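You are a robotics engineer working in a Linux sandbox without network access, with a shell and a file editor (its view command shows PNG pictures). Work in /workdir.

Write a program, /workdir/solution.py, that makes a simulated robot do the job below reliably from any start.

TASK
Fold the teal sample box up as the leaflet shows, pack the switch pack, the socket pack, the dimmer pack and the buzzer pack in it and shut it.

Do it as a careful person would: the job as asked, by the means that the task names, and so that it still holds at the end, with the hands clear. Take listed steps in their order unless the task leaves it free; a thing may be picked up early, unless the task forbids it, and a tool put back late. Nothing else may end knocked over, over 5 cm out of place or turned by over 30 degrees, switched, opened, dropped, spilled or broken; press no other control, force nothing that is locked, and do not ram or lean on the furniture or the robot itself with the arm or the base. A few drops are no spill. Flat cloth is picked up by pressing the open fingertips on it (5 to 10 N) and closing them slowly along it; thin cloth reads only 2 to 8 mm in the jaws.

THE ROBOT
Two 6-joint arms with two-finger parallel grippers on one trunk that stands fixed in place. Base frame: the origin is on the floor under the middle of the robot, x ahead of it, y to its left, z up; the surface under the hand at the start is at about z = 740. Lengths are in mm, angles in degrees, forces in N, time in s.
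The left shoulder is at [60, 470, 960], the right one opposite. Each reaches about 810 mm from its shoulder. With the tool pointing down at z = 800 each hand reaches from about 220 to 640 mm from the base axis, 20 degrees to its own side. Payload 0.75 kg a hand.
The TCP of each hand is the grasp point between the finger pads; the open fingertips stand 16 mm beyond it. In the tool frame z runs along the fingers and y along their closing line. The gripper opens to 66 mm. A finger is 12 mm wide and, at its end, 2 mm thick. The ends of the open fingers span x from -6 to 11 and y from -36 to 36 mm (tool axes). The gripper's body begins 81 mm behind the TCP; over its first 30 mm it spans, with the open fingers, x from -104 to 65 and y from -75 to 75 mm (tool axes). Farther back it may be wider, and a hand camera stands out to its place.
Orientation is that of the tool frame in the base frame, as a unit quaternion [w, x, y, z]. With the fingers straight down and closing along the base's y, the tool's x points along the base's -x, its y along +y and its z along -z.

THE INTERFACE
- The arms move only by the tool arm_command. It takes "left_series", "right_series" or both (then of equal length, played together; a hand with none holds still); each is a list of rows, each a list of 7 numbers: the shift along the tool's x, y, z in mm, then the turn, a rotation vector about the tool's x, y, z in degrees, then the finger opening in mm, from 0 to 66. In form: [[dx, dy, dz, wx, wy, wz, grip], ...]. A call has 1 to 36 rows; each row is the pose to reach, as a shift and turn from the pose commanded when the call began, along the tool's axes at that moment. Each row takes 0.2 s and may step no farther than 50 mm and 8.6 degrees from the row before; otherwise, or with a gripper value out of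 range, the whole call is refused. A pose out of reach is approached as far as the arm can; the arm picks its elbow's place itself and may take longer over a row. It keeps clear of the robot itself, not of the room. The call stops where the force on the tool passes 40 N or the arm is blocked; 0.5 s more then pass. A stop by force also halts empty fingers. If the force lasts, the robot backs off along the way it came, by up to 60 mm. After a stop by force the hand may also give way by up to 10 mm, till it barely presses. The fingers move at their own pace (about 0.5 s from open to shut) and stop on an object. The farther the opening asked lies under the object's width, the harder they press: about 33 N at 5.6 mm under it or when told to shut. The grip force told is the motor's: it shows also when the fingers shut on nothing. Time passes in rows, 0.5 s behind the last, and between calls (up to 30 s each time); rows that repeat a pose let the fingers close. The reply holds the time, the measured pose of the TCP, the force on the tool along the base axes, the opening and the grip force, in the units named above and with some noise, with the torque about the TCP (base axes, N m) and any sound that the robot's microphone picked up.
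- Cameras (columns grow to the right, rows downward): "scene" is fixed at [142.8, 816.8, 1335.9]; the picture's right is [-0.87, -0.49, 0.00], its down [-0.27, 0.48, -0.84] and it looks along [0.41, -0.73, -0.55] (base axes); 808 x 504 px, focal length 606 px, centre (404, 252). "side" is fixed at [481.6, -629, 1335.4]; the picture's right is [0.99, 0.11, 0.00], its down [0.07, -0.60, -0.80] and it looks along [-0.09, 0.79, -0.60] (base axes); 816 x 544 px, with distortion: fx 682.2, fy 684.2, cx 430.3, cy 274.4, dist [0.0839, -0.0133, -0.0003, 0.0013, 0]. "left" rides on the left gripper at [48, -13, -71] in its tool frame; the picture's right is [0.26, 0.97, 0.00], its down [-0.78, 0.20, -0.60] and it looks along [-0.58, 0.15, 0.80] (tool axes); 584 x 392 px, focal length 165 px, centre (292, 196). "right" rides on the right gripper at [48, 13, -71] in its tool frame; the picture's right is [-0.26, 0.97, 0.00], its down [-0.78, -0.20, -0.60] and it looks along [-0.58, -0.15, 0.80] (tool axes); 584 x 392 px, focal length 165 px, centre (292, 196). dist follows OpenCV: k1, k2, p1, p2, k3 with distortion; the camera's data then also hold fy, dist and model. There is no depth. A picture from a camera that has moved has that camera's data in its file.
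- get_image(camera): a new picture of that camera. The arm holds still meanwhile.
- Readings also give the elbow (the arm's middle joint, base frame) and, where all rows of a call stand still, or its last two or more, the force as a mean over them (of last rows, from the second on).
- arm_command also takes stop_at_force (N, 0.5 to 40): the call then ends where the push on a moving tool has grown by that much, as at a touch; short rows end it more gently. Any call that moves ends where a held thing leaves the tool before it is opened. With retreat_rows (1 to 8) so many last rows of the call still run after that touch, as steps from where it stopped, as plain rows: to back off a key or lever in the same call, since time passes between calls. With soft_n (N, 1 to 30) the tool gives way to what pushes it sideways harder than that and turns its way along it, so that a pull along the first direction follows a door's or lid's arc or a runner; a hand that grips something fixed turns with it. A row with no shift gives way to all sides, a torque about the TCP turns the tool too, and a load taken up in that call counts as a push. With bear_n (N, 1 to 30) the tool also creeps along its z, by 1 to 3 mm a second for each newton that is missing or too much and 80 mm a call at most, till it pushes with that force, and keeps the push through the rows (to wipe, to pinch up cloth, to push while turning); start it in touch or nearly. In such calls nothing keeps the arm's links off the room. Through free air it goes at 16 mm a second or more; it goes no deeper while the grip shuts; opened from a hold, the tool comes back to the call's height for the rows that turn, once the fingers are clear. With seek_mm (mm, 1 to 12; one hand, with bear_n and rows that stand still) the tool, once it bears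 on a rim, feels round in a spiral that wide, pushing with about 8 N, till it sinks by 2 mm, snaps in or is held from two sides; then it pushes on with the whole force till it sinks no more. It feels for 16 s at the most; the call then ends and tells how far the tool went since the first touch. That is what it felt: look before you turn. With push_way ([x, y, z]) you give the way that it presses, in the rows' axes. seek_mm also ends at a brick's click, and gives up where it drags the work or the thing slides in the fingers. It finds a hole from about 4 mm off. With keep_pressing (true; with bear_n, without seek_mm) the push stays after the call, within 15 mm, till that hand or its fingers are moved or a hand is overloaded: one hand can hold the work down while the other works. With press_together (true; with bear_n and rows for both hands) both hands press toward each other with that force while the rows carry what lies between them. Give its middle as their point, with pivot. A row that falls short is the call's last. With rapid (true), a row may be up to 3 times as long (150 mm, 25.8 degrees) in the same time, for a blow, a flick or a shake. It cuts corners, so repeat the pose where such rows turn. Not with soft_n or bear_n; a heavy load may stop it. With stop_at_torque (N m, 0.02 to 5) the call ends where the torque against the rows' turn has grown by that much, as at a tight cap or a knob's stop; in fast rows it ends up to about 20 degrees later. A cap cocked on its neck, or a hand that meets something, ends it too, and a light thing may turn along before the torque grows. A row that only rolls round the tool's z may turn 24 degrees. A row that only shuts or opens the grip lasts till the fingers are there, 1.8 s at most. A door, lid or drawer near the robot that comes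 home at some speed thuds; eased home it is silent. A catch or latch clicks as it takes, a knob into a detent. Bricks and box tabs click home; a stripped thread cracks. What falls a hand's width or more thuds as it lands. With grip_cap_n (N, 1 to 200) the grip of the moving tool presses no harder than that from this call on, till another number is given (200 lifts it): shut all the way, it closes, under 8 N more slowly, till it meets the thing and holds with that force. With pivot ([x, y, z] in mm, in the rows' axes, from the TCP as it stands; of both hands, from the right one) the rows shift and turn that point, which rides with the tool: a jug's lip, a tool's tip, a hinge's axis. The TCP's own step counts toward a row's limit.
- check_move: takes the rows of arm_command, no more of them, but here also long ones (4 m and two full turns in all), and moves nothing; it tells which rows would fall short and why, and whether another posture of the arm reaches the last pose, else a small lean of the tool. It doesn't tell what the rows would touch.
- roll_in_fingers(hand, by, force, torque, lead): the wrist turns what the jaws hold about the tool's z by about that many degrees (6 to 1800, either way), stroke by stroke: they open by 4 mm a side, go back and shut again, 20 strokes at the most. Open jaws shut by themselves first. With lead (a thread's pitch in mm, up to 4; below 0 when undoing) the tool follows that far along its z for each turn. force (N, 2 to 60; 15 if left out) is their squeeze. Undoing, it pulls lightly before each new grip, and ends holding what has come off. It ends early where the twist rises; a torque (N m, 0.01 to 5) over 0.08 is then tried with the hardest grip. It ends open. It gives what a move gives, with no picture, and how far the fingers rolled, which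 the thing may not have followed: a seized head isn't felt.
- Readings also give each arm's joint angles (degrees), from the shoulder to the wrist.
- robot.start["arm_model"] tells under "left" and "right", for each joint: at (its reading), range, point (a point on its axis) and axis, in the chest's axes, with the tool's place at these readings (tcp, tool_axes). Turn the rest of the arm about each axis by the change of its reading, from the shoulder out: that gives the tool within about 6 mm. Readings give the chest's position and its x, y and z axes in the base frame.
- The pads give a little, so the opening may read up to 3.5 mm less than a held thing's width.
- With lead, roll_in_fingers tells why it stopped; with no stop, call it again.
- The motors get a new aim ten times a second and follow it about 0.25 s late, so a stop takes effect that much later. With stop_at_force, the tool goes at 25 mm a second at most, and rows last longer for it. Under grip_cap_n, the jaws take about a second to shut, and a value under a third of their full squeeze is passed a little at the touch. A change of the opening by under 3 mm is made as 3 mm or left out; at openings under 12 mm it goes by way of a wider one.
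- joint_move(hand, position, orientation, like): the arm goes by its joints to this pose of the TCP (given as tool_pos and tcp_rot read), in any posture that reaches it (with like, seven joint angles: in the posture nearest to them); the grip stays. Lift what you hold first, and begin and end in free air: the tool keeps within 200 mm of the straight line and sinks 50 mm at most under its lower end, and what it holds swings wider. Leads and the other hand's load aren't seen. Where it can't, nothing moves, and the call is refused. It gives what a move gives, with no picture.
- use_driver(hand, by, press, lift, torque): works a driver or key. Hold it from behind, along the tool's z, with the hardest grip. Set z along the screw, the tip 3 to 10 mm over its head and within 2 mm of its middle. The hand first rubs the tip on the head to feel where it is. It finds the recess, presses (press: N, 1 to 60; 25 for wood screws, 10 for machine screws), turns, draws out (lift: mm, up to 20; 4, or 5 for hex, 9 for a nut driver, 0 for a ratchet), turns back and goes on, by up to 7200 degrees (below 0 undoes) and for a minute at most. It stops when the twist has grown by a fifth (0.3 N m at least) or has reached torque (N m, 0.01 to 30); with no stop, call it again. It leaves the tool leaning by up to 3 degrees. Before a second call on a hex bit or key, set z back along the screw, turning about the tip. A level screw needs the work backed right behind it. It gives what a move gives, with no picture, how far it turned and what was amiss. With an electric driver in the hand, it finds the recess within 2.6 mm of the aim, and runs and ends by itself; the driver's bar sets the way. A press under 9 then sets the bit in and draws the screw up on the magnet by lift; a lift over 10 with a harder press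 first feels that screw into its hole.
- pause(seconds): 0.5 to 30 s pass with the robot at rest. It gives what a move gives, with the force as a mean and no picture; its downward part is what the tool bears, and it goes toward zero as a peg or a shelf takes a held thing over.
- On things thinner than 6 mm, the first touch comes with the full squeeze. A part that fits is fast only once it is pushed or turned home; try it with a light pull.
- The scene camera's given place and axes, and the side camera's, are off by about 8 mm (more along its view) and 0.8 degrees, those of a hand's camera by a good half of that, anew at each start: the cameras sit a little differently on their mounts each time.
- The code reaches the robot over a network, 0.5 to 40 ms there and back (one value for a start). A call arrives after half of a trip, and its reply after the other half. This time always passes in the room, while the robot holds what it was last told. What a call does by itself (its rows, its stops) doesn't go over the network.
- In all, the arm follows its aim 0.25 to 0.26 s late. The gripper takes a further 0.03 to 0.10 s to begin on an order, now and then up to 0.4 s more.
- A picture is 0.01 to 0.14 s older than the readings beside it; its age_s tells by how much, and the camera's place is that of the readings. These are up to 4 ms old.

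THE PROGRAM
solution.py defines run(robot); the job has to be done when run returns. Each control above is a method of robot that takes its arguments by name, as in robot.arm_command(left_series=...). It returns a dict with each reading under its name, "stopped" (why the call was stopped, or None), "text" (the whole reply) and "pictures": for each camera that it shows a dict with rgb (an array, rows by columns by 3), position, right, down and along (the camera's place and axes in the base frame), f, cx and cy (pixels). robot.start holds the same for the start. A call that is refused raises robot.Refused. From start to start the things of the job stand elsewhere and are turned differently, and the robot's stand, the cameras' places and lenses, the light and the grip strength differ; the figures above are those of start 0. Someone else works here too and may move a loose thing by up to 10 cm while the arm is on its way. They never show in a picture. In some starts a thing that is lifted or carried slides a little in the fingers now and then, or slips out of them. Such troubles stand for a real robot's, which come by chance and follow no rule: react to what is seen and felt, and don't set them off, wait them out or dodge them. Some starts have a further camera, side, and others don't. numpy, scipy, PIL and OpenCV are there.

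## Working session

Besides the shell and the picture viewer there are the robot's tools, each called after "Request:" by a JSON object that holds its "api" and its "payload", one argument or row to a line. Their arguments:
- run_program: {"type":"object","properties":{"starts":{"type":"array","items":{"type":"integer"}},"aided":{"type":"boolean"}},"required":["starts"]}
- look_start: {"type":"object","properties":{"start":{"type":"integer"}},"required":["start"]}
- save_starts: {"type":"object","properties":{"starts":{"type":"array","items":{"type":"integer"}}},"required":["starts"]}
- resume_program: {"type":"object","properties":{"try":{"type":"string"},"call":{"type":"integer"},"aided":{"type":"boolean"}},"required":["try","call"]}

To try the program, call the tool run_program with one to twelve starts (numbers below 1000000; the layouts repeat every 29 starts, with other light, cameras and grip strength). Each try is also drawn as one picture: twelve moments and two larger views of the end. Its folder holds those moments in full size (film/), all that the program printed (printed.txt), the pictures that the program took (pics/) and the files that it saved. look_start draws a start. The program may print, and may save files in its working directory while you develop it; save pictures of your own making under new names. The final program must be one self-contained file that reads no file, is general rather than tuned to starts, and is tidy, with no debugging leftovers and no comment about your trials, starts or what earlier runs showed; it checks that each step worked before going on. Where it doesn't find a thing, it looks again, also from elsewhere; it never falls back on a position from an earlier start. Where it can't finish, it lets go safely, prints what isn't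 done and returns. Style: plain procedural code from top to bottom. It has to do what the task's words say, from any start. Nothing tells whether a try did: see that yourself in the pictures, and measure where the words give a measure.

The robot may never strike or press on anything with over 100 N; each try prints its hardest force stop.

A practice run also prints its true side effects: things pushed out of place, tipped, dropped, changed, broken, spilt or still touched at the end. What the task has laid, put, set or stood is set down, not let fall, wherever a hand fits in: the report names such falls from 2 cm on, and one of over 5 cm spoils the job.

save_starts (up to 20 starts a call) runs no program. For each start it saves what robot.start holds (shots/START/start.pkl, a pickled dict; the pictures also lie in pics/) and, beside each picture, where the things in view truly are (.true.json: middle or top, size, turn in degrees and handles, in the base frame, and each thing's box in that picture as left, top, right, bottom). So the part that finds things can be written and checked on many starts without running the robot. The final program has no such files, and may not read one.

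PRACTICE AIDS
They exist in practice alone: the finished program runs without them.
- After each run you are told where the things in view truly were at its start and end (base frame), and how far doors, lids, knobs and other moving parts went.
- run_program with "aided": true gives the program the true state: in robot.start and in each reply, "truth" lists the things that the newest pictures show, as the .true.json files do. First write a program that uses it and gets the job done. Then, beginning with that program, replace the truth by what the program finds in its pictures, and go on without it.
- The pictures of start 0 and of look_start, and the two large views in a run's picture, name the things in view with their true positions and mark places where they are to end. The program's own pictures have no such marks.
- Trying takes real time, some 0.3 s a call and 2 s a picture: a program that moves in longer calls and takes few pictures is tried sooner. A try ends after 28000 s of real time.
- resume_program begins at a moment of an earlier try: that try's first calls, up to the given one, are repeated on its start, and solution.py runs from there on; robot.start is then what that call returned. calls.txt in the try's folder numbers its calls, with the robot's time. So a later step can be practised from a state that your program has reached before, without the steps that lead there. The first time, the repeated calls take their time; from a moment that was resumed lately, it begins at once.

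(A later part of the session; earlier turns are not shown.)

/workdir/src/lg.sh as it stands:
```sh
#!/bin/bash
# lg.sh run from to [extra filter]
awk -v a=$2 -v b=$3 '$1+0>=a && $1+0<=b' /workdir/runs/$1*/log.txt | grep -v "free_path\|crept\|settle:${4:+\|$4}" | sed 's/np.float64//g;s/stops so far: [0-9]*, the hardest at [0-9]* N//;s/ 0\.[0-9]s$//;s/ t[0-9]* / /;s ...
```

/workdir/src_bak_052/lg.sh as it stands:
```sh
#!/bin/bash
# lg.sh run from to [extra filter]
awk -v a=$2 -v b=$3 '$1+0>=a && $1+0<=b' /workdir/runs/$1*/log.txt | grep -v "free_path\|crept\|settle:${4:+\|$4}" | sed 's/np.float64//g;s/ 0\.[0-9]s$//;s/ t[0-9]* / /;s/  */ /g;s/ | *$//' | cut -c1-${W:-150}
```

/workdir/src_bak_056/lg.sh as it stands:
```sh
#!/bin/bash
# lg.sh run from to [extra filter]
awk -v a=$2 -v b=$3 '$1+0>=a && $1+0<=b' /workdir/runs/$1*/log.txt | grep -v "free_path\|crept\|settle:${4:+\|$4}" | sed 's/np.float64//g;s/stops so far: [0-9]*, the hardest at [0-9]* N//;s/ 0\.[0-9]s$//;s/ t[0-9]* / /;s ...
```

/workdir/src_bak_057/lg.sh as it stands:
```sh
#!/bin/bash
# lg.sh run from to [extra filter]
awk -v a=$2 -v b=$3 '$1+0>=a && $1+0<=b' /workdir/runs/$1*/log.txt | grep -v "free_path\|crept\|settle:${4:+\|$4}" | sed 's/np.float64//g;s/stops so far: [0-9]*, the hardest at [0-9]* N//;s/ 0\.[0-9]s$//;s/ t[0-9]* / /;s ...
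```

```bash
cd /workdir/src; sed -n 1,300p g_skill.py
```

```text
# ---------------------------------------------------------------- making room

def on_box(pose):
    return placed_pose(pose, S["box"])


def come_to(hand, pose):
    """Bring a hand to a pose over the box and look. False if the box has been moved meanwhile."""
    spot, goal, now = S["box"], on_box(pose), wanted(hand)
    if norm(goal[0] - now[0]) > 50 or norm(log_rot(goal[1] @ now[1].T)) > 25:
        travel(hand, goal)
        see_box(hand)
    return apart(spot, S["box"]) < 20


def pinch(hand, pose, thickest, force):
    """Come down with open jaws and shut them on card. Whether they hold some."""
    go(hand, [on_box(pose)], grip_cap_n=force)
    settle(hand, 1.5)
    go(hand, [on_box(shifted(pose, 0, 0))], hold=4, touching=True)
    return 0.8 < width(hand) < thickest


def carry(name, hand, grip, goal, floor=0):
    """Take a pack to a spot on the table or on the box's floor. False if it has to be planned anew."""
    spot, size = S["packs"][name], pack_width(squared(grip))
    rest(OTHER[hand])
    travel(hand, placed_pose(pack_pose(grip, 62), spot))
    found = find_pack(look(hand), name)
    if found is None:
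        look_for_pack(name)
    seen = S["packs"][name] if found is None else found[1]
    seen = S["packs"][name] = np.r_[seen[:2], spot[2] + wrap(2 * (seen[2] - spot[2])) / 2]
    if norm((seen - spot)[:2]) > (20 if found else 8) or abs(seen[2] - spot[2]) > 20:
        return False
    if found is None:
        travel(hand, placed_pose(pack_pose(grip, 62), seen))
    go(hand, [placed_pose(pack_pose(grip, height), seen) for height in (40, 26)], grip_cap_n=12)
    settle(hand)
    go(hand, [placed_pose(pack_pose(grip), seen)])
    reached = norm(tip_of(measured(hand)) - tip_of(wanted(hand))) < 6
    if reached:
        seen, grip = seen + (grip[0] - squared(grip)[0]) * EZ, squared(grip)
        go(hand, [placed_pose(pack_pose(grip, 0, -15), seen)], hold=4, touching=True)
    if not reached or abs(width(hand) - size) > 5:
        go(hand, [placed_pose(pack_pose(grip, height), seen) for height in (0, 0, 0, 62)])
        return False
    p, R, _ = pack_pose(grip)
    S[hand]["cargo"] = (grid((-.5, 0, .5), (-.5, 0, .5), [0]) * PACK - p) @ R
    del S["packs"][name]
    high = 68 if floor else 12
    held = go(hand, [placed_pose(pack_pose(grip, 14, -15), seen)], carrying=True) and travel(
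        hand, placed_pose(pack_pose(grip, high, -15), goal), carrying=True)
    S[hand]["cargo"] = np.zeros((0, 3))
    if abs(width(hand) - size) > 5:
        S["packs"][name] = np.r_[tip_of(measured(hand))[:2], 0]
        go(hand, [shifted(wanted(hand), 50 * EZ, 66)])
        return None
    if not held:
        travel(hand, placed_pose(pack_pose(grip, high, -15), goal), carrying=True)
    go(hand, [placed_pose(pack_pose(grip, floor + 7, -15), goal)], carrying=True)
    go(hand, [placed_pose(pack_pose(grip, floor, -15), goal)], push=-3 * EZ, step=4, carrying=True)
    go(hand, [placed_pose(pack_pose(grip, floor, 8), goal)], hold=2, touching=True)
    go(hand, [placed_pose(pack_pose(grip, height, 8), goal) for height in (floor + 25, 70)])
    S["packs"][name] = np.array(goal)
    return True


def put_aside(name, avoided):
    """Move a pack out of the way of these points."""
    for _ in range(5):
        spots = free_spots(name, avoided)
        price = norm((spots - S["packs"][name])[:, :2]) / 40 + np.clip(260 - norm((spots - S["box"])[:, :2]), 0, 99) / 10
        move = best_carry(name, spots, TABLE_GRIPS, price)
        if move is None:
            break
        done = carry(name, *move)
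        if done:
            return
        if done is None:
            look_for_pack(name)
    raise GiveUp(f"the {name} is in the way and cannot be moved")


def slide_box(struck, legs):
    """Slide the box by a wall along these legs, after clearing the packs from its way."""
    let_up()
    for name in struck:
        put_aside(name, placed_at_each(card_points(S["angles"])[::2], np.concatenate(legs)[::2]).reshape(-1, 3))
    for leg in legs:
        hand, way = wall_grip(leg)
        rest(OTHER[hand])
        if not come_to(hand, wall_pose(way, 36, 65)):
            return
        go(hand, [on_box(wall_pose(way, 36, 50))])
        if pinch(hand, wall_pose(way, 36), 12, 25):
            go(hand, [placed_pose(wall_pose(way), spot) for spot in leg[1:]], step=16, turn=4.5, touching=True)
            tip, R, _ = measured(hand)
            yaw = log_rot(R @ wall_pose(way)[1].T)[2]
            S["box"] = np.r_[(tip - rot(2, yaw) @ wall_pose(way)[0])[:2], yaw]
        go(hand, [on_box(wall_pose(way, 30, height)) for height in (0, 0, 0, 45, 75)])
        see_box(hand)


def make_room(steps, needed=1):
    """Slide the box, if it has a wall to be taken by, till the first so many of these steps have room."""
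    for least in (ROOMY - 3, ENOUGH, ENOUGH, ENOUGH):
        if roomy_steps(steps[:needed], S["box"], least)[0] == needed:
            return
        route = max(S["angles"][name] for name in SIDES) > 65 and not S["angles"]["floor"] > 10 and better_spot(steps)
        if not route or apart(route[1][-1][-1], S["box"]) < 8:
            return
        slide_box(*route)


def plan_for(step):
    """The hand, its way and the other hand's way for a step. Packs that are in the way are put aside."""
    if S["plan"] is None or S["plan"][0] != step or apart(S["plan"][1], S["box"]) > 20:
        make_room(WORK[WORK.index(step):WORK.index("roll") + 1] or WORK[WORK.index(step):])
        for _ in range(4):
            way = best_way(step, S["box"], S["packs"])
            tight = way or best_way(step, S["box"], (), 0)
            if tight is None:
                raise GiveUp(f"no hand reaches the box for the {step}")
            balls = stroke_balls(step, *tight[2:])
            gaps = {name: (pack_distance(balls, spot) - RADII[:balls.shape[1]]).min()
                    for name, spot in S["packs"].items()}
            if way or min(gaps.values(), default=0) >= 0:
                break
            let_up()
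            put_aside(min(gaps, key=gaps.get), balls.reshape(-1, 3))
        S["plan"] = step, S["box"], tight[2:]
    hand, way, helper = S["plan"][2]
    if S["holding"] != (OTHER[hand], helper):
        let_up()
    if helper is None:
        rest(OTHER[hand])
    return hand, way, helper


def hold_down(hand, way, pose_at, force):
    """Let a hand press the box on the table; pose_at gives its pose at a height. False if the box has been moved."""
    if S["holding"] != (hand, way):
        if not come_to(hand, pose_at(75)):
            return False
        go(hand, [on_box(pose_at(60)), on_box(pose_at(5))])
        settle(hand, 1.5)
    if not np.any(S[hand]["load"]):
        go(hand, [on_box(pose_at(1))], push=-force * EZ)
    S["holding"] = hand, way
    return True


def make_way(hand, helper_pose):
    """Send the working hand away if it is where the helping hand has to go."""
    if not is_holding(OTHER[hand]):
        poses = stacked([on_box(helper_pose), on_box(shifted(helper_pose, 75 * EZ))])
        if ball_gap(arm_balls(OTHER[hand], *poses), arm_balls(hand, *wanted(hand))) < 15:
            rest(hand)


# ---------------------------------------------------------------- folding

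# For each lever-folded panel: how far a stroke goes, the rest angle wanted and the least one.
LEVERED = {"left side": (136, 81, 72), "right side": (136, 81, 72), "inner wall": (112, 50, 42),
           "left wing": (172, 94, 90), "right wing": (172, 94, 90), "flap": (110, 56, 50)}


def lever(name, hand, way, start, end):
    """One stroke: a fingertip pins the card beside the crease while the other lifts the panel's edge over it."""
    inset, rows = lever_stroke(name, start, end)
    out = rot(2, S["box"][2]) @ PANELS[name][2]
    hard = rows[-1][0] > 95 or (name == "inner wall" and start >= 12)

    def pose(height, tilt, opening, squeeze=0, back=0):
        return on_box(lever_pose(name, way, inset + back, height, tilt, opening, squeeze))

    _, tilt, gap = rows[0]
    edge, span = LENGTH[name] * sin(start), min(66, gap + 5) if start < 12 else 66
    spare = min(60 - LENGTH[name] * cos(start) - 1.5 * sin(start) - inset, 0)
    go(hand, [pose(edge + 14, tilt, span, back=spare * (start > 20))], grip_cap_n=14 if hard else 8, step=35)
    if start > 20:
        settle(hand, 1.5)
        go(hand, [pose(edge - 8, tilt, span, back=spare)])
    for _ in range(3):
        go(hand, [pose(7, tilt, span)], hold=1)
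        settle(hand)
        go(hand, [pose(4, tilt, span, back=0.5)], push=-10 * EZ)
        go(hand, [pose(4, tilt, gap, 5)], push=-10 * EZ - 2 * out, hold=2)
        if start >= 8 or -4 < width(hand) - gap < 2.5:
            break
        go(hand, [pose(8, tilt, width(hand))])
        tilt += 0.7 * np.sign(width(hand) - gap)
    rows = rows[:0:-4][::-1]
    go(hand, [pose(4, *row[1:], 4) for row in rows], push=-(16 if hard else 14) * EZ - 3 * out)
    reached = atan(measured(hand)[1][:, 2] @ out, -measured(hand)[1][2, 2]), width(hand)
    rows = [row for row in rows if row[1] < reached[0] + 4 and row[2] > reached[1] - 8] or rows[:1]
    back = [row for row in rows[::-2] if row[0] > 0.55 * rows[-1][0] + 3] or rows[-1:]
    go(hand, [pose(4, *row[1:]) for row in back], push=-8 * EZ)
    angle, tilt, gap = back[-1]
    wide = min(66, gap + 10)
    go(hand, [pose(8, tilt, gap, -2), pose(9, tilt, wide), pose(9 + 10 * cos(tilt), tilt, wide, back=10 * sin(tilt)),
              pose(LENGTH[name] * sin(angle) + 12, 0, 66), pose(145 if name == "flap" else 90, 0, 66)])
    return rows[-1][0]


def is_raised(name):
    """Whether this is a part of the lid, and the lid does not lie on the table."""
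    return name in LID_PARTS and S["angles"]["back wall"] - S["angles"]["floor"] > 12


def fold_panel(name):
    """Lever a panel over, stroke by stroke, till it rests far enough up."""
    (end, goal, least), idle = LEVERED[name], 0
    for _ in range(12):
        start = S["angles"][name]
        if start >= goal or ((idle > 1 or is_raised(name)) and start >= least) or idle > 3:
            break
        if is_raised(name):
            tip_tray("tip down", (42,))
        hand, way, _ = plan_for(name)
        if not come_to(hand, lever_pose(name, way, lever_stroke(name, start, end)[0], 90, 0, 66)) or is_raised(name):
            continue
        start = max(S["angles"][name], 0)
        expected = max(start, rest_after(lever(name, hand, way, start, min(end, 135) if start < 55 else end)))
        S["angles"][name] = (start + expected) / 2
        see_box(hand, {name: max(6, (expected - start) / 3)})
        idle += S["angles"][name] < start + 1.5
    if S["angles"][name] < least:
        raise GiveUp(f"the {name} does not stay up")


def fold_sides():
    ways = {name: best_way(name, S["box"], (), 0) for name in SIDES}
    for name in sorted(SIDES, key=lambda name: -ways[name][1] if ways[name] and ways[name][1] < ROOMY else (
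            -ROOMY if ways[name] else 99)):
        fold_panel(name)


def fold_ear(name):
    """Pinch an ear and turn it far enough in that it rests square to its side."""
    side, goal = PANELS[name][0], 86 if "back" in name else 83
    for attempt in range(6):
        if S["angles"][name] >= goal - 2 * attempt + 2:
            return
        hand, way, helper = plan_for(name)
        make_way(hand, press_pose(helper))
        if not hold_down(OTHER[hand], helper, lambda height: press_pose(helper, height), 14):
            continue
        if not come_to(hand, ear_pose(name, way, S["angles"][name], 36, 65)):
            continue
        start, leaning = S["angles"][name], PANELS[side][2] * 27 / np.tan(np.radians(S["angles"][side]))
        go(hand, [on_box(shifted(ear_pose(name, way, start, 36, 45), leaning))])
        angle = start
        if pinch(hand, shifted(ear_pose(name, way, start, 36), leaning), 5, 30):
            turned = go(hand, [on_box(ear_pose(name, way, a)) for a in np.arange(start, 173, 6)], hold=1, touching=True)
            angle = 88 if turned else np.clip(ear_angle(name, hand, way), start, 88)
            if ear_angle(name, hand, way) < 130:
                S["plan"] = None
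                S["shunned"].add(helper)
            go(hand, [on_box(ear_pose(name, way, a)) for a in np.linspace(ear_angle(name, hand, way), angle, 12)],
               touching=True)
        go(hand, [on_box(ear_pose(name, way, angle, *row)) for row in ((12, 0), (20, 0), (22, 45), (36, 70))])
        S["angles"][name] = angle * 0.95 if S["plan"] else (start + angle) / 2
        see_box(hand, {name: 8})
    raise GiveUp(f"the {name} does not stay in")


def ear_angle(name, hand, way):
    """How far the hand that pinches an ear has turned it."""
    angles = np.arange(0, 175, 2)
    return angles[np.argmin([norm(log_rot(on_box(ear_pose(name, way, a))[1] @ measured(hand)[1].T)) for a in angles])]


def lift_front(hand, way):
    """Get the outer fingertip under the root of the inner wall, and crease the front wall by lifting that."""
    inward, poses = rot(2, S["box"][2]) @ EY, [on_box(lift_pose(way, *point)) for point in LIFT]
    go(hand, [shifted(poses[0], 55 * EZ), poses[0]], grip_cap_n=30)
    settle(hand, 1.2)
    go(hand, poses[1:2], touching=True)
    go(hand, poses[1:2], push=4 * inward, hold=1)
    go(hand, poses[2:5], push=5 * inward + 1.5 * EZ, step=5)
    go(hand, poses[5:], push=2 * inward, step=10, hold=1)
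    go(hand, [on_box(lift_pose(way, *point)) for point in ((-88, 41), (-105, 37), (-128, 34), (-132, 90))], step=10)


def roll_over(hand, way):
    """Stand the front wall up, and take the inner wall over the ears and down inside. The push it takes, or None."""
    go(hand, [on_box(roll_pose(way, *row)) for row in STAND_UP[:2]], grip_cap_n=30)
    settle(hand, 1.5)
    go(hand, [on_box(roll_pose(way, *row)) for row in STAND_UP[2:]], touching=True, step=12)
    for attempt in range(3):
        down = [on_box(shifted(roll_pose(way, *row), -2 * attempt * EY)) for row in ROLL_DOWN]
        push = bear(hand, down, 11 + 3 * attempt)
        if push is not None:
            return push
        go(hand, [shifted(down[0], 8 * EZ)], touching=True)
    return None
```

```bash
cd /workdir/src; sed -n 300,560p g_skill.py; cat z_dev.py mk.py lgl.sh
```

```text
def squeeze_shut(hand, way, push):
    """Squeeze the inner wall to the front wall till its tabs stand over their slots. Whether they do."""
    for height in (28, 23, 18):
        go(hand, [on_box(front_pose(way, -65.5, height, 0))], push=push - 2 * EZ, hold=9, grip_cap_n=200)
        if width(hand) < 9.8:
            return width(hand) > 5
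        go(hand, [on_box(front_pose(way, -63.5, height - 5, 0, width(hand) + 4))], push=push - 3 * EZ, hold=2)
    return False


def press_top(hand, top):
    """Press on the top of the rolled wall. False if the fingertips go down beside it."""
    go(hand, [top], step=4, touching=True)
    for force in (7, 14, 21):
        if tip_of(measured(hand))[2] < TABLE + 45 or not go(hand, [top], push=-force * EZ, hold=1):
            break
    return tip_of(measured(hand))[2] > TABLE + 45


def seat_tabs(hand, way):
    """While one hand holds the rolled wall together, the other presses on its top till the tabs click home."""
    other, helper = OTHER[hand], best_way("seat", S["box"], (), -6, (hand, way))
    if helper is None:
        return
    go(hand, [measured(hand)[:2] + (0,)], push=-11 * EZ, grip_cap_n=15)
    let_up()
    S["holding"] = hand, way
    S["angles"].update(ROLLED, **{"wall top": 60, "inner wall": 120})
    travel(other, on_box(seat_pose(helper[4], 30)))
    for aside in (0, -4, 4, -8, 8):
        aside += unplaced(tip_of(measured(hand)), S["box"])[1] + 66
        above, top = (on_box(seat_pose(helper[4], height, aside)) for height in (8, -3))
        go(other, [above])
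        settle(other, 1.2)
        on_top = press_top(other, top)
        if on_top:
            go(hand, [measured(hand)[:2] + (opening,) for opening in (12, 12, 12, 16, 16)], push=-3 * EZ)
            go(other, [top], push=-20 * EZ, hold=2)
        go(other, [shifted(above, 3 * EZ)])
        if on_top or S["clicks"]:
            break
    go(other, [shifted(above, 30 * EZ), shifted(above, 30 * EZ - 50 * above[1][:, 2])])
    rest(other)
    S["holding"] = None


def roll_front():
    """Stand the front wall up, roll the inner wall over the ears and seat its tabs."""
    for _ in range(9):
        if S["angles"]["front wall"] < 8:
            fold_panel("inner wall")
        hand, way, helper = plan_for("roll")
        make_way(hand, press_pose(helper))
        if not hold_down(OTHER[hand], helper, lambda height: press_pose(helper, height), 16):
            continue
        if not come_to(hand, lift_pose(way, -168, 85)):
            continue
        if S["angles"]["front wall"] < 25:
            lift_front(hand, way)
            see_box(hand, {"front wall": 8}, [{"front wall": angle} for angle in (0, 28, 44)])
            continue
        S["clicks"] = 0
        push = roll_over(hand, way)
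        if push is not None and squeeze_shut(hand, way, push):
            seat_tabs(hand, way)
        p, R, _ = measured(hand)
        go(hand, [(p, R, S[hand]["opening"])], touching=True)
        go(hand, [(p + height * EZ, R, 56) for height in (0, 0, 0, 0, 0, 40, 75)])
        if S["clicks"]:
            S["angles"].update(ROLLED)
        see_box(hand, guesses=[ROLLED] + [{**dict.fromkeys(SIDES, 81), **dict(zip(FRONT, angles))} for angles in (
            (52, 32, 70), (50, 10, 58), (15, 5, 65)) if not S["clicks"]])
        if S["clicks"] and S["angles"]["front wall"] > 80:
            S["angles"].update(ROLLED)
            S["locked"] = tuple(ROLLED)
            S["shunned"].update(way for way in choices(EARS[0])[1][0] if way[0][1] < 100)
            return
    raise GiveUp("the front wall's tabs do not click home")


def press_tabs_home():
    """Handling the tray by its front wall eases the tabs: press them home, or roll the wall again if it has opened."""
    for aside in (0, 0, -4, 4):
        hand, way, _ = plan_for("press")
        if come_to(hand, seat_pose(way, 40)):
            go(hand, [on_box(seat_pose(way, 8, aside))])
            settle(hand, 1.2)
            pressed = press_top(hand, on_box(seat_pose(way, -3, aside)))
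            go(hand, [on_box(seat_pose(way, height, aside)) for height in (10, 50)])
            if pressed:
                return
    S["locked"] = ()
    see_box(hand, guesses=[{}, {**dict.fromkeys(SIDES, 82), **dict(zip(FRONT, (52, 40, 70)))}])
    if S["angles"]["front wall"] < 80:
        roll_front()


def tip_tray(step, angles):
    """Take the tray by its front wall, and tip it about the back wall's crease through these angles."""
    for _ in range(4):
        hand, way, _ = plan_for(step)
        if not come_to(hand, tip_up_pose(way, S["angles"]["floor"], 34, 70)):
            continue
        start = S["angles"]["floor"]
        go(hand, [on_box(tip_up_pose(way, start, 34, 50))])
        held = pinch(hand, tip_up_pose(way, start, 34), 11, 200)
        if held:
            for end in angles:
                arc = np.linspace(start, end, int(abs(end - start) / 4) + 2)[1:]
                go(hand, [on_box(shifted(tip_up_pose(way, a), -3 * EZ * (end > start))) for a in arc], touching=True)
                start = end
        go(hand, [on_box(tip_up_pose(way, start, 34, height)) for height in (0, 0, 0, 45, 75)])
        back = max(S["angles"]["back wall"], 33 * held)
        see_box(hand, guesses=[{"floor": 0, "back wall": back}] + [
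            {"floor": a, "back wall": a} for a in (26, 34, 42) if start > 0])
        if held:
            return
    raise GiveUp("the tray cannot be tipped")


def fold_back_wall():
    """Crease the back wall by tipping the tray up, and leave the tray tipped so that the lid lies on the table."""
    see_box(min(HANDS, key=at_rest), dict.fromkeys(EARS[2:], 8))
    for name in EARS[2:]:
        if S["angles"][name] < 81:
            fold_ear(name)
    make_room(["tip up", *LID_PARTS, "tip down"], 5)
    tip_tray("tip up", (96, 38 if roomy_steps(LID_PARTS, S["box"], ENOUGH)[0] else 0))
    if S["angles"]["back wall"] < 20:
        raise GiveUp("the back wall does not stay up")


def fold_lid_parts():
    for k, name in enumerate(LID_PARTS):
        if not roomy_steps([name], S["box"], ENOUGH)[0]:
            if S["angles"]["floor"] > 5:
                tip_tray("tip down", (0,))
            make_room(["tip down", *LID_PARTS[k:]], 2)
        fold_panel(name)
    if S["angles"]["floor"] > 5:
        tip_tray("tip down", (0,))
    press_tabs_home()


# ---------------------------------------------------------------- packing and shutting

def lies_in_box(hand, name):
    """Whether the pack is seen on the box's floor."""
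    found = find_pack(look(hand), name, CARD)
    return found is not None and (np.abs(unplaced(placed([0, 0, 0], found[1]), S["box"])[:2]) < [60, 45]).all()


def pack_in(name):
    """Put a pack in the box, by way of a spot on the table if no hand reaches both."""
    place = PACK_PLACES[list(PACK_COLOURS).index(name)]
    if len(S["loose"]) == len(PACK_COLOURS):
        make_room(["pack", "lid"], 2)
    for _ in range(8):
        goals = np.array([[*placed([*place, 0], S["box"])[:2], S["box"][2] + turn] for turn in (0, 180)])
        move, floor = best_carry(name, goals, BOX_GRIPS), CARD
        if move is None:
            spots = free_spots(name)
            onward = np.max([np.where(grip_scores(hand, BOX_GRIPS, goals, name).max(0) > 0,
                                      grip_scores(hand, BOX_GRIPS, spots, name), -99).max(1) for hand in HANDS], 0)
            move, floor = best_carry(name, spots[onward > 14], TABLE_GRIPS, -onward[onward > 14]), 0
        if move is None:
            raise GiveUp(f"no hand reaches the {name}")
        done = carry(name, *move, floor)
        if done is None or (done and floor):
            if lies_in_box(move[0], name) or done:
                S["loose"].remove(name)
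                del S["packs"][name]
                return
            look_for_pack(name)
    raise GiveUp(f"the {name} cannot be taken")


def swing_lid(hand, way, helper):
    """Stand the back wall up and swing the lid over, while the other hand keeps the box from sliding."""
    back, lid = S["angles"]["back wall"] - 9, np.clip(S["angles"]["lid"] - 5, 0, 45)
    along = 110 if back + lid < 55 else 22
    behind = shifted(lid_pose(way, back, lid, along), [0, 40, 0])
    make_way(hand, guide_pose(helper, -75, 35))
    if not come_to(OTHER[hand], guide_pose(helper, -85, 110)):
        return False
    go(OTHER[hand], [on_box(guide_pose(helper, y, z)) for y, z in ((-85, 110), (-82, 35), (-75, 35))])
    S["holding"] = OTHER[hand], helper
    if not come_to(hand, shifted(behind, 95 * EZ)):
        return False
    go(hand, [on_box(behind)])
    rising = [(angle, lid, along) for angle in np.linspace(back, 90, 12)]
    go(hand, [on_box(lid_pose(way, *row)) for row in (*rising, *np.linspace(rising[-1], (90, 55, 58), 11))],
       touching=True)
    go(hand, [on_box(corner_pose(way, 36, 6))], hold=1, touching=True)
    S["holding"] = None
    return tip_of(measured(hand), way[0])[2] < TABLE + 49


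def tuck_flap(hand, way, helper):
    """Bring the lid down from its back corner, while the other hand guides the flap in behind the front wall."""
    other = OTHER[hand]
    go(other, [on_box(guide_pose(helper, *point)) for point in ((-90, 45), (-120, 85), (-115, 125))])
    go(hand, [on_box(corner_pose(way, 37))], touching=True)
    go(other, [on_box(guide_pose(helper, -96, 115))])
    settle(other, 2)
    go(other, [on_box(guide_pose(helper, -48, 82))], step=10, touching=True)
    for tilt, point in ((33, (-50, 73)), (29, (-52, 66)), (25, (-53, 62))):
        go(other, [on_box(guide_pose(helper, *point))], touching=True)
        go(hand, [on_box(corner_pose(way, tilt))], touching=True)
    go(other, [on_box(guide_pose(helper, *point)) for point in ((-100, 75), (-130, 110))])
    go(hand, [on_box(corner_pose(way, 13))], hold=2, touching=True)
    press_lid(hand, way, 14, 66)


def press_lid(hand, way, y, opening):
    """Press the lid home with the front fingertip, and come off it gently."""
    go(hand, [on_box(lid_hand(way, y, 52.5, 4, opening, -1))], push=-1.5 * EZ, hold=2, step=5)
    go(hand, [on_box(lid_hand(way, y + 2, z, 4, opening, -1)) for z in (53, 54.5, 56, 58, 61, 65, 70, 80)
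              for _ in range(2)], touching=True)


def is_shut(hand, way):
    """Look at the lid from behind, where the least gap shows. If it is not shut, note how it stands."""
    travel(hand, on_box(shifted(corner_pose(way, 37), [0, 90, 60])))
    known, locked = S["angles"], S["locked"]
    S.update(angles={**known, **SHUT}, locked=[name for name in NAMES if name != "lid"])
    fit = track_box(look(hand), S["box"], {"lid": 6})
    S["locked"] = locked
    if fit and fit["share"] > 0.58 and fit["angles"]["lid"] > 85:
        return True
    S["angles"] = known
    see_box(hand, {"lid": 6}, [SHUT] + [{"back wall": back, "lid": lid, "flap": flap} for back, lid, flap in (
        (87, 72, 98), (72, 55, 60), (52, 52, 60), (33, 10, 60))])
    return False


def shut_lid():
    """Shut the lid, and press it down again till it is seen to stay."""
    for _ in range(7):
        hand, way, helper = plan_for("lid")
        if S["angles"]["back wall"] + S["angles"]["lid"] < 160:
            if swing_lid(hand, way, helper):
                tuck_flap(hand, way, helper)
                S["angles"].update(SHUT)
            elif S["holding"] is None and tip_of(measured(hand))[2] < TABLE + 100:
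                go(hand, [shifted(wanted(hand), rot(2, S["box"][2]) @ [0, 25, 30])])
            else:
                continue
        elif not come_to(hand, lid_hand(way, -30, 120, 4, 0, -1)):
            continue
        if S["angles"]["back wall"] + S["angles"]["lid"] >= 160:
            go(hand, [on_box(lid_hand(way, -30, 85, 4, 0, -1))], hold=2)
            settle(hand, 1.5)
            press_lid(hand, way, -30, 0)
        if is_shut(hand, way):
            return
    raise GiveUp("the lid does not stay shut")


# ======== dev hooks
import sys,pickle,time,traceback
D=dict(n=0,last={},t0=time.process_time(),obs=[])
SHORT={'left side':'LS','right side':'RS','left front ear':'LF','right front ear':'RF','left back ear':'LB','right back ear':'RB','front wall':'FW','wall top':'WT','inner wall':'IW','back wall':'BW','lid':'LID','left wing':'LW','right wing':'RW','flap':'FL'}
LOG=open('log.txt','w',buffering=1)
def f0(v): return ' '.join(f'{x:.0f}' for x in v)
def f1(v): return ' '.join(f'{x:.1f}' for x in v)
def tangles():
    T={t['name'].replace('teal sample box','').strip().replace('lid wing','wing').replace('lid flap','flap'):t for t in (D.get('truth') or [])}
    return T,{n:T[n]['now'] for n in SHORT if n in T and 'now' in T[n]}
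def tline():
    T,A=tangles();out=[]
    if '' in T:
        b=T[''];k=f"{f0(b['centre'][:2])} y{b['yaw']:.0f} z{b['centre'][2]-740:.0f} t{b['tilt']}"
        if k!=D['last'].get('b'): D['last']['b']=k;out.append(k)
    for n,a in A.items():
        if abs(a-D['last'].get(n,0))>=1: D['last'][n]=a;out.append(f'{SHORT[n]}={a:.0f}')
    for n in PACK_COLOURS:
        if n in T:
            k=f"{f0(T[n]['centre'])} y{T[n]['yaw']:.0f} t{T[n]['tilt']}"
            if k!=D['last'].get(n): D['last'][n]=k;out.append(n[:3]+':'+k)
    return ' '.join(out)
def log(*a): print(f"{D['n']} t{S.get('reply',{}).get('time_s',0):.0f}",*a,file=LOG)
class Proxy:
    def __init__(s,r): s.r=r;s.start=r.start;s.Refused=r.Refused;D['truth']=r.start.get('truth')
    def __getattr__(s,k):
        def f(**a):
            D['c']=D.get('c',0)+1
            if D['c']>CALLS: raise KeyError('call limit')
            r=getattr(s.r,k)(**a);D['n']+=1;D['truth']=r.get('truth') or D.get('truth');return r
        return f
_go=go
def go(hand,poses,*a,**k):
    ok=_go(hand,poses,*a,**k);fr=sys._getframe(1);r=S['reply'];m=measured(hand)
    log(f"{fr.f_code.co_name}:{fr.f_lineno}",hand[0],'+['+f0(unplaced(tip_of(m,1),S['box']))+'] -['+f0(unplaced(tip_of(m,-1),S['box']))+']',f"e{norm(tip_of(m)-tip_of(wanted(hand))):.1f} w{m[2]:.1f} F{norm(np.array(r[hand+'_ft_force'])):.0f} |",tline(),*[l[:90] for l in r['text'].split('\n') if l and not re.match(r'(left|right)_|time_s|chest|stop|force stops|.*joints allow',l)],'' if ok else 'STOP '+str(r['stopped'])[:80])
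    return ok
_track=track_box
def track_box(view,spot,unsure):
    f=_track(view,spot,unsure);A=tangles()[1]
    D['obs'].append(dict(n=D['n'],view={k:view[k] for k in('camera','rgb','dist','at','f','centre','axes','clear')},spot=spot,unsure=unsure,angles=dict(S['angles']),true=A,tb=tangles()[0].get('')))
    log(' track',view['camera'],f and f"d[{f1(f['spot']-S['box'])}] at {f1(f['spot'])} n{f['count']} s{f['share']:.2f} "+' '.join(f"{SHORT[n]}={f['angles'][n]:.0f}/{A.get(n,-1):.0f}"+(f"~{f['spread'][(9+NAMES.index(n),)*2]**.5:.1f}" if n in unsure else '') for n in SHORT if n in unsure or abs(f['angles'][n]-A.get(n,f['angles'][n]))>4))
    return f
_look=look
def look(c):
    p=c in HANDS and measured(c)[0];v=_look(c)
    if c in HANDS and norm(measured(c)[0]-p)>.5: log(' crept',f1(measured(c)[0]-p))
    return v
def logged(name,show=lambda r:r):
    fn=globals()[name]
    def w(*a,**k):
        t=time.process_time();r=fn(*a,**k);log(' '+name,*[x for x in a if isinstance(x,str)],show(r),f'{time.process_time()-t:.1f}s');return r
    globals()[name]=w
np.set_printoptions(precision=1,suppress=True,linewidth=200)
logged('plan_for');logged('better_spot',lambda r:r and (r[0],[l[-1] for l in r[1]]));logged('best_carry');logged('free_path',lambda r:(len(r[0]),round(r[1],1)))
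logged('arm_errors',lambda r:(round(r.cost),np.abs(r.fun).max().round(1),r.x[24:],r.x[:6],r.x[12:18]));logged('fit_blank',lambda f:f and (int(f['count']),round(f['share'],2)));logged('survey',lambda r:(S['packs'],S['leaflet'],S['edge']))
def mark(i): pickle.dump((D['n'],{k:v for k,v in S.items() if k not in('robot','rooms','reply')}|{'reply':{k:v for k,v in S['reply'].items() if k!='pictures'},'rooms':{}}),open(f'state_{i}.pkl','wb'))
def marking(name):
    fn=globals()[name]
    def w(*a,**k):
        D[name]=D.get(name,0)+1;mark(name+str(D[name]));return fn(*a,**k)
    globals()[name]=w
for _n in ('lift_front','roll_over','squeeze_shut','seat_tabs','swing_lid','press_lid'): marking(_n)
def marked(i,text,action):
    def w(*a):
        if i: mark(i)
        log('STEP',i,text);action(*a)
        print(f"{i}:{D['n']}/{S['reply'].get('time_s',0):.0f}s",end=' ')
    return w
STEPS=[(t,marked(i,t,f),a) for i,(t,f,a) in enumerate(STEPS)]
_run=run
def run(robot):
    global STEPS
    STEPS=STEPS[FIRST:LAST+1]
    if STATE:
        D['n'],s=min((pickle.loads(bytes.fromhex(x)) for x in STATE),key=lambda x:sum(norm(np.subtract(x[1]['reply'][h+'_tool_pos'],robot.start[h+'_tool_pos'])) for h in HANDS));S.update({'locked':tuple(ROLLED)*(FIRST>6),'shunned':set()},**s)
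    if 'experiment' in globals(): STEPS=[('experiment',experiment,())]
    try: _run(Proxy(robot))
    except Exception as e: log(traceback.format_exc());print('CRASH',repr(e)[:100],[(f.name,f.lineno) for f in traceback.extract_tb(e.__traceback__)[-3:]])
    print(f"cpu {time.process_time()-D['t0']:.0f}",' '.join(f'{SHORT[n]}={a:.0f}' for n,a in tangles()[1].items()))
    for o in D['obs']: o['view']['rgb']=cv2.imencode('.png',o['view']['rgb'])[1];o['view']['clear']=cv2.imencode('.png',o['view']['clear'])[1]
    pickle.dump(D['obs'],open('obs.pkl','wb'))
# mk.py final | mk.py LAST | mk.py LAST runs(comma) FIRST [state-name [exp.py]]
import sys,glob,pickle
a=sys.argv[1:];src=''.join(open(f).read().rstrip()+'\n\n\n' for f in sorted(glob.glob('/workdir/src/[a-h]_*.py'))).rstrip()+'\n'
if a[:1]!=['final']:
    st=[];first=0
    if len(a)>1:
        first=int(a[2])
        for r in a[1].split(','):
            for d in glob.glob('/workdir/runs/'+r+('' if 'start' in r else '*')):
                for f in glob.glob(f'{d}/state_{a[3] if len(a)>3 else first}.pkl'): b=open(f,'rb').read();st.append(b.hex());print('resume',d.split('/')[-1],pickle.loads(b)[0])
    src+=open('/workdir/src/z_dev.py').read()+(open(a[4]).read() if len(a)>4 else '')+f"CALLS={__import__('os').environ.get('CALLS',9999)}\nFIRST,LAST,STATE={first},{int(a[0]) if a else 99},{st!r}\n"
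open('/workdir/solution.py','w').write(src)
#!/bin/bash
# lgl.sh run from to [filter] : log without pack truth and repeated failed tracks
W=400 bash lg.sh $1 $2 $3 "track [a-z]* None${4:+\|$4}" | sed 's/[a-z]\{3\}:[0-9]* -*[0-9]* [0-9]* y[-0-9]* *t*[0-9]* *//g;' | awk '{if($2=="track"){if($1==p)next;p=$1} print}' | cut -c1-${W:-130}
```

```bash
cd /workdir/src; ls ../runs | tail -10; W=170 bash lgl.sh 059_start7 790 852 'free_path'
```

```text
057_start5
058_start5
059_start13
059_start17
059_start23
059_start25
059_start28
059_start3
059_start7
059_start8
790 carry:1569 r +[-10 -21 15] -[-62 -21 16] e1.7 w52.8 F12 | 
791 carry:1570 r +[-2 -23 13] -[-63 -22 13] e3.7 w61.4 F5 | 384 129 y4 z1 t0 
792 carry:1571 r +[-3 -23 80] -[-65 -22 80] e2.5 w61.8 F9 | 383 128 y4 z1 t0 
793 STEP 13 shut the lid
793 plan_for lid ('left', (1, 0), (1, -90))
794 travel:1304 r +[11 -85 108] -[-15 -85 108] e2.9 w26.0 F19
795 track right d[-3.8 1.7 0.4] at 384.4 128.2 4.5 n95 s0.95 WT=84/89 IW=95/90
796 swing_lid:1993 r +[12 -75 37] -[-11 -75 37] e1.9 w23.1 F18 | 
797 travel:1304 l +[-1 313 118] -[-2 259 155] e1.6 w65.8 F6 | 
799 see_box:1396 l +[2 314 128] -[2 259 166] e3.9 w65.8 F9 | 383 129 y4 z1 t0 
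800 travel:1304 l +[27 50 148] -[-23 7 148] e3.4 w65.8 F5 | BW=32 
801 track left d[1.7 -0.2 -0.3] at 386.1 128.1 4.1 n110 s0.66 WT=84/89 IW=95/90
802 swing_lid:1997 l +[-3 312 28] -[-3 258 66] e6.0 w65.8 F4 | 383 130 y4 z1 t0 LID=-2 FL=43 
803 swing_lid:1999 l +[6 76 58] -[6 22 97] e11.1 w66.0 F12 | 384 126 y3 z1 t0 LF=91 LB=124 RB=123 FW=90 LID=126 LW=134 RW=134 FL=80 
804 swing_lid:2001 l +[6 73 53] -[6 21 92] e14.0 w65.6 F12 | RB=128 BW=-0 LID=131 LW=135 RW=137 FL=82 
805 shut_lid:2053 l +[4 102 77] -[4 49 116] e7.2 w66.0 F11 | 383 129 y3 z1 t0 LF=90 RB=124 FW=89 BW=2 LID=115 LW=114 RW=116 FL=76 
806 travel:1304 l +[2 161 99] -[3 113 135] e2.7 w60.3 F12 | LID=88 LW=97 RW=99 FL=71 
809 see_box:1396 l +[-2 164 132] -[-2 115 168] e2.9 w60.3 F9 | BW=11 LID=66 FL=59 
810 travel:1304 l +[24 57 148] -[-24 12 148] e4.7 w66.0 F15 | 382 134 y-5 z4 t2 LB=105 LID=78 FL=57 
811 track left d[-6.8 23.9 -9.3] at 379.3 151.9 -5.1 n42 s0.65 WT=84/89 IW=95/90 LID=47/78~3.1 FL=61/57
812 travel:1304 l +[-6 73 98] -[23 20 125] e18.7 w66.2 F13 | 372 122 y0 z5 t3 RB=102 FW=90 LID=95 FL=48 
816 travel:1304 l +[-13 122 53] -[-50 70 66] e0.0 w66.0 F6 | 366 105 y1 z3 t1 LB=86 BW=1 LID=81 FL=66 STOP stopped in row 26 (left hand): the arm was blocked; the command
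817 travel:1308 l +[-10 120 90] -[-48 67 103] e7.5 w66.0 F9 | 368 108 y1 z1 t0 FW=89 BW=26 LID=58 FL=55 
818 travel:1304 l +[-0 111 81] -[-44 65 98] e0.0 w66.0 F2 | 378 97 y1 z1 t0 BW=16 LID=70 LW=95 FL=24 STOP stopped in row 6 (left hand): the arm was blocked; the commanded
819 travel:1308 l +[4 110 116] -[-40 63 133] e6.1 w66.0 F9 | BW=19 LID=68 FL=25 
820 travel:1304 l +[35 37 105] -[-30 27 104] e5.6 w66.0 F8 | 382 115 y-22 z1 t0 LB=132 LID=115 LW=125 RW=125 FL=-44 
824 travel:1304 l +[31 28 109] -[-35 32 112] e2.5 w66.0 F20 | 424 125 y-48 z4 t2 WT=88 IW=92 LID=97 LW=141 RW=140 FL=-20 
825 track left d[61.6 30.5 -26.7] at 443.0 138.2 -48.7 n65 s0.54 LB=85/133 LID=68/97~2.6 LW=93/141 RW=99/140 FL=98/-20
825 better_spot ([], [array([440., 140., -15.])])
826 travel:1304 r +[238 -405 238] -[287 -449 237] e3.8 w65.8 F11 | 425 124 y-48 z4 t2 BW=53 FL=-19 
827 travel:1304 l +[1 -46 87] -[1 -81 87] e4.6 w35.9 F13 | 432 104 y-42 z1 t0 LB=134 LID=111 LW=154 RW=154 FL=-11 
829 see_box:1396 l +[1 -47 146] -[1 -82 146] e4.0 w35.6 F6 | LID=91 LW=127 RW=128 FL=-3 
830 travel:1304 l +[-7 59 147] -[6 -5 148] e3.8 w65.6 F20 | LB=88 RB=87 BW=28 LID=73 LW=97 RW=99 FL=-2 
834 travel:1304 l +[-24 42 107] -[32 25 138] e13.9 w66.0 F14 | 458 104 y-22 z3 t1 LB=122 RB=118 BW=23 LID=90 FL=-26 
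839 travel:1304 l +[19 54 140] -[-23 4 138] e2.3 w65.6 F12 | 457 106 y-21 z1 t0 LB=87 RB=86 BW=16 LID=58 FL=-10 
843 travel:1304 l +[29 37 105] -[-34 19 108] e4.4 w65.6 F5 | LID=56 
847 travel:1304 l +[-14 56 85] -[10 3 115] e2.0 w65.6 F5 | BW=7 LID=44 
851 travel:1304 l +[31 18 127] -[-29 42 116] e1.9 w65.6 F6 | BW=12 LID=47 
852 travel:1304 l +[-233 99 235] -[-217 35 235] e1.7 w65.6 F11
```

```bash
cd /workdir/src; cat lg.sh; ls ../runs/059_start7 | head -30; ls ../runs/059_start7/film; grep -n "BW=\|STEP" ../runs/059_start7/log.txt | cut -c1-200 | sed -n 1,60p
```

```text
#!/bin/bash
# lg.sh run from to [extra filter]
awk -v a=$2 -v b=$3 '$1+0>=a && $1+0<=b' /workdir/runs/$1*/log.txt | grep -v "free_path\|crept\|settle:${4:+\|$4}" | sed 's/np.float64//g;s/stops so far: [0-9]*, the hardest at [0-9]* N//;s/ 0\.[0-9]s$//;s/ t[0-9]* / /;s/  */ /g;s/ | *$//' | cut -c1-${W:-150}
calls.txt
film
film.png
log.txt
obs.pkl
pics
printed.txt
solution.py
state_1.pkl
state_10.pkl
state_11.pkl
state_12.pkl
state_13.pkl
state_2.pkl
state_3.pkl
state_4.pkl
state_5.pkl
state_6.pkl
state_7.pkl
state_8.pkl
state_9.pkl
state_lift_front1.pkl
state_roll_over1.pkl
state_roll_over2.pkl
state_seat_tabs1.pkl
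state_seat_tabs2.pkl
state_squeeze_shut1.pkl
state_squeeze_shut2.pkl
state_swing_lid1.pkl
00_0s.png
01_56s.png
02_108s.png
03_171s.png
04_269s.png
05_416s.png
06_644s.png
07_796s.png
08_979s.png
09_1204s.png
10_1263s.png
11_1293s.png
1:0 t0 STEP 0 find the things
63:29 t71 STEP 1 fold the sides up
284:217 t322 STEP 2 turn the left front ear in
308:235 t356 STEP 3 turn the right front ear in
333:255 t397 STEP 4 turn the left back ear in
359:276 t438 STEP 5 turn the right back ear in
374:288 t468 STEP 6 roll the front wall over
523:418 t654 STEP 7 fold the back wall up
553:441 t697 tip_tray:1917 l +[2 99 133] -[2 100 142] e7.4 w8.6 F17 | 391 217 y0 z73 t94 LB=91 RB=91 FW=90 WT=88 BW=91 
554:442 t701 tip_tray:1917 l +[-0 -25 94] -[-0 -32 100] e1.4 w8.4 F13 | 389 153 y0 z44 t37 LB=86 RB=85 WT=87 IW=94 BW=37 
555:443 t704 tip_tray:1919 l +[-2 32 144] -[-2 5 165] e1.9 w34.3 F14 | 389 152 y0 z42 t36 FW=89 WT=85 BW=36 
557:444 t704  track left d[-3.7 3.8 -0.1] at 390.9 142.9 0.2 n51 s0.59 BW=29/36
560:444 t704 STEP 8 fold the lid's wings and flap
604:478 t750 lever:1696 l +[-38 198 2] -[-91 199 2] e2.7 w53.2 F19 | BW=35 LW=69 
686:545 t836 lever:1695 l +[122 197 -1] -[56 197 2] e3.0 w66.0 F23 | BW=34 
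716:566 t864 lever:1695 l +[120 199 2] -[54 199 2] e3.9 w66.0 F16 | 387 140 y3 z39 t33 BW=33 RW=0 
858:676 t1007 STEP 9 put the switch pack in
911:718 t1069 STEP 10 put the socket pack in
950:748 t1111 STEP 11 put the dimmer pack in
987:776 t1150 STEP 12 put the buzzer pack in
1007:793 t1178 STEP 13 shut the lid
1021:800 t1192 travel:1304 l +[27 50 148] -[-23 7 148] e3.4 w65.8 F5 | BW=32 swi:415 159 758 y-176 t0 
1026:804 t1201 swing_lid:2001 l +[6 73 53] -[6 21 92] e14.0 w65.6 F12 | RB=128 BW=-0 LID=131 LW=135 RW=137 FL=82 swi:423 136 758 y180 t0 soc:341 130 758 y8 t0 dim:426 94 758 y0 t0 buz:353 89 758 y-172
1027:805 t1202 shut_lid:2053 l +[4 102 77] -[4 49 116] e7.2 w66.0 F11 | 383 129 y3 z1 t0 LF=90 RB=124 FW=89 BW=2 LID=115 LW=114 RW=116 FL=76 swi:422 139 758 y180 t0 soc:340 132 758 y9 t0 dim:425 97 75
1042:809 t1207 see_box:1396 l +[-2 164 132] -[-2 115 168] e2.9 w60.3 F9 | BW=11 LID=66 FL=59 
1070:816 t1230 travel:1304 l +[-13 122 53] -[-50 70 66] e0.0 w66.0 F6 | 366 105 y1 z3 t1 LB=86 BW=1 LID=81 FL=66 swi:406 113 759 y176 t1 soc:322 112 759 y6 t1 dim:406 71 760 y-3 t1 buz:332 70 760 y-17
1071:817 t1231 travel:1308 l +[-10 120 90] -[-48 67 103] e7.5 w66.0 F9 | 368 108 y1 z1 t0 FW=89 BW=26 LID=58 FL=55 swi:407 117 758 y177 t0 soc:323 115 758 y6 t0 dim:408 74 758 y-3 t0 buz:333 73 758 y-
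1073:818 t1232 travel:1304 l +[-0 111 81] -[-44 65 98] e0.0 w66.0 F2 | 378 97 y1 z1 t0 BW=16 LID=70 LW=95 FL=24 swi:416 107 758 y176 t0 soc:332 107 758 y6 t0 dim:415 64 758 y-4 t0 buz:340 65 758 y-175
1074:819 t1233 travel:1308 l +[4 110 116] -[-40 63 133] e6.1 w66.0 F9 | BW=19 LID=68 FL=25 
1103:826 t1251 travel:1304 r +[238 -405 238] -[287 -449 237] e3.8 w65.8 F11 | 425 124 y-48 z4 t2 BW=53 FL=-19 swi:455 97 759 y129 t2 soc:397 161 762 y-44 t2 dim:423 69 759 y-51 t2 buz:373 126 761 y136
1111:830 t1258 travel:1304 l +[-7 59 147] -[6 -5 148] e3.8 w65.6 F20 | LB=88 RB=87 BW=28 LID=73 LW=97 RW=99 FL=-2 
1115:834 t1263 travel:1304 l +[-24 42 107] -[32 25 138] e13.9 w66.0 F14 | 458 104 y-22 z3 t1 LB=122 RB=118 BW=23 LID=90 FL=-26 swi:496 94 760 y155 t1 soc:414 127 759 y-21 t1 dim:477 55 760 y-23 t1 buz
1119:839 t1270 travel:1304 l +[19 54 140] -[-23 4 138] e2.3 w65.6 F12 | 457 106 y-21 z1 t0 LB=87 RB=86 BW=16 LID=58 FL=-10 swi:495 96 758 y156 t0 soc:414 128 758 y-20 t0 dim:478 57 758 y-22 t0 buz:405
1129:847 t1282 travel:1304 l +[-14 56 85] -[10 3 115] e2.0 w65.6 F5 | BW=7 LID=44 
1133:851 t1289 travel:1304 l +[31 18 127] -[-29 42 116] e1.9 w65.6 F6 | BW=12 LID=47 
```

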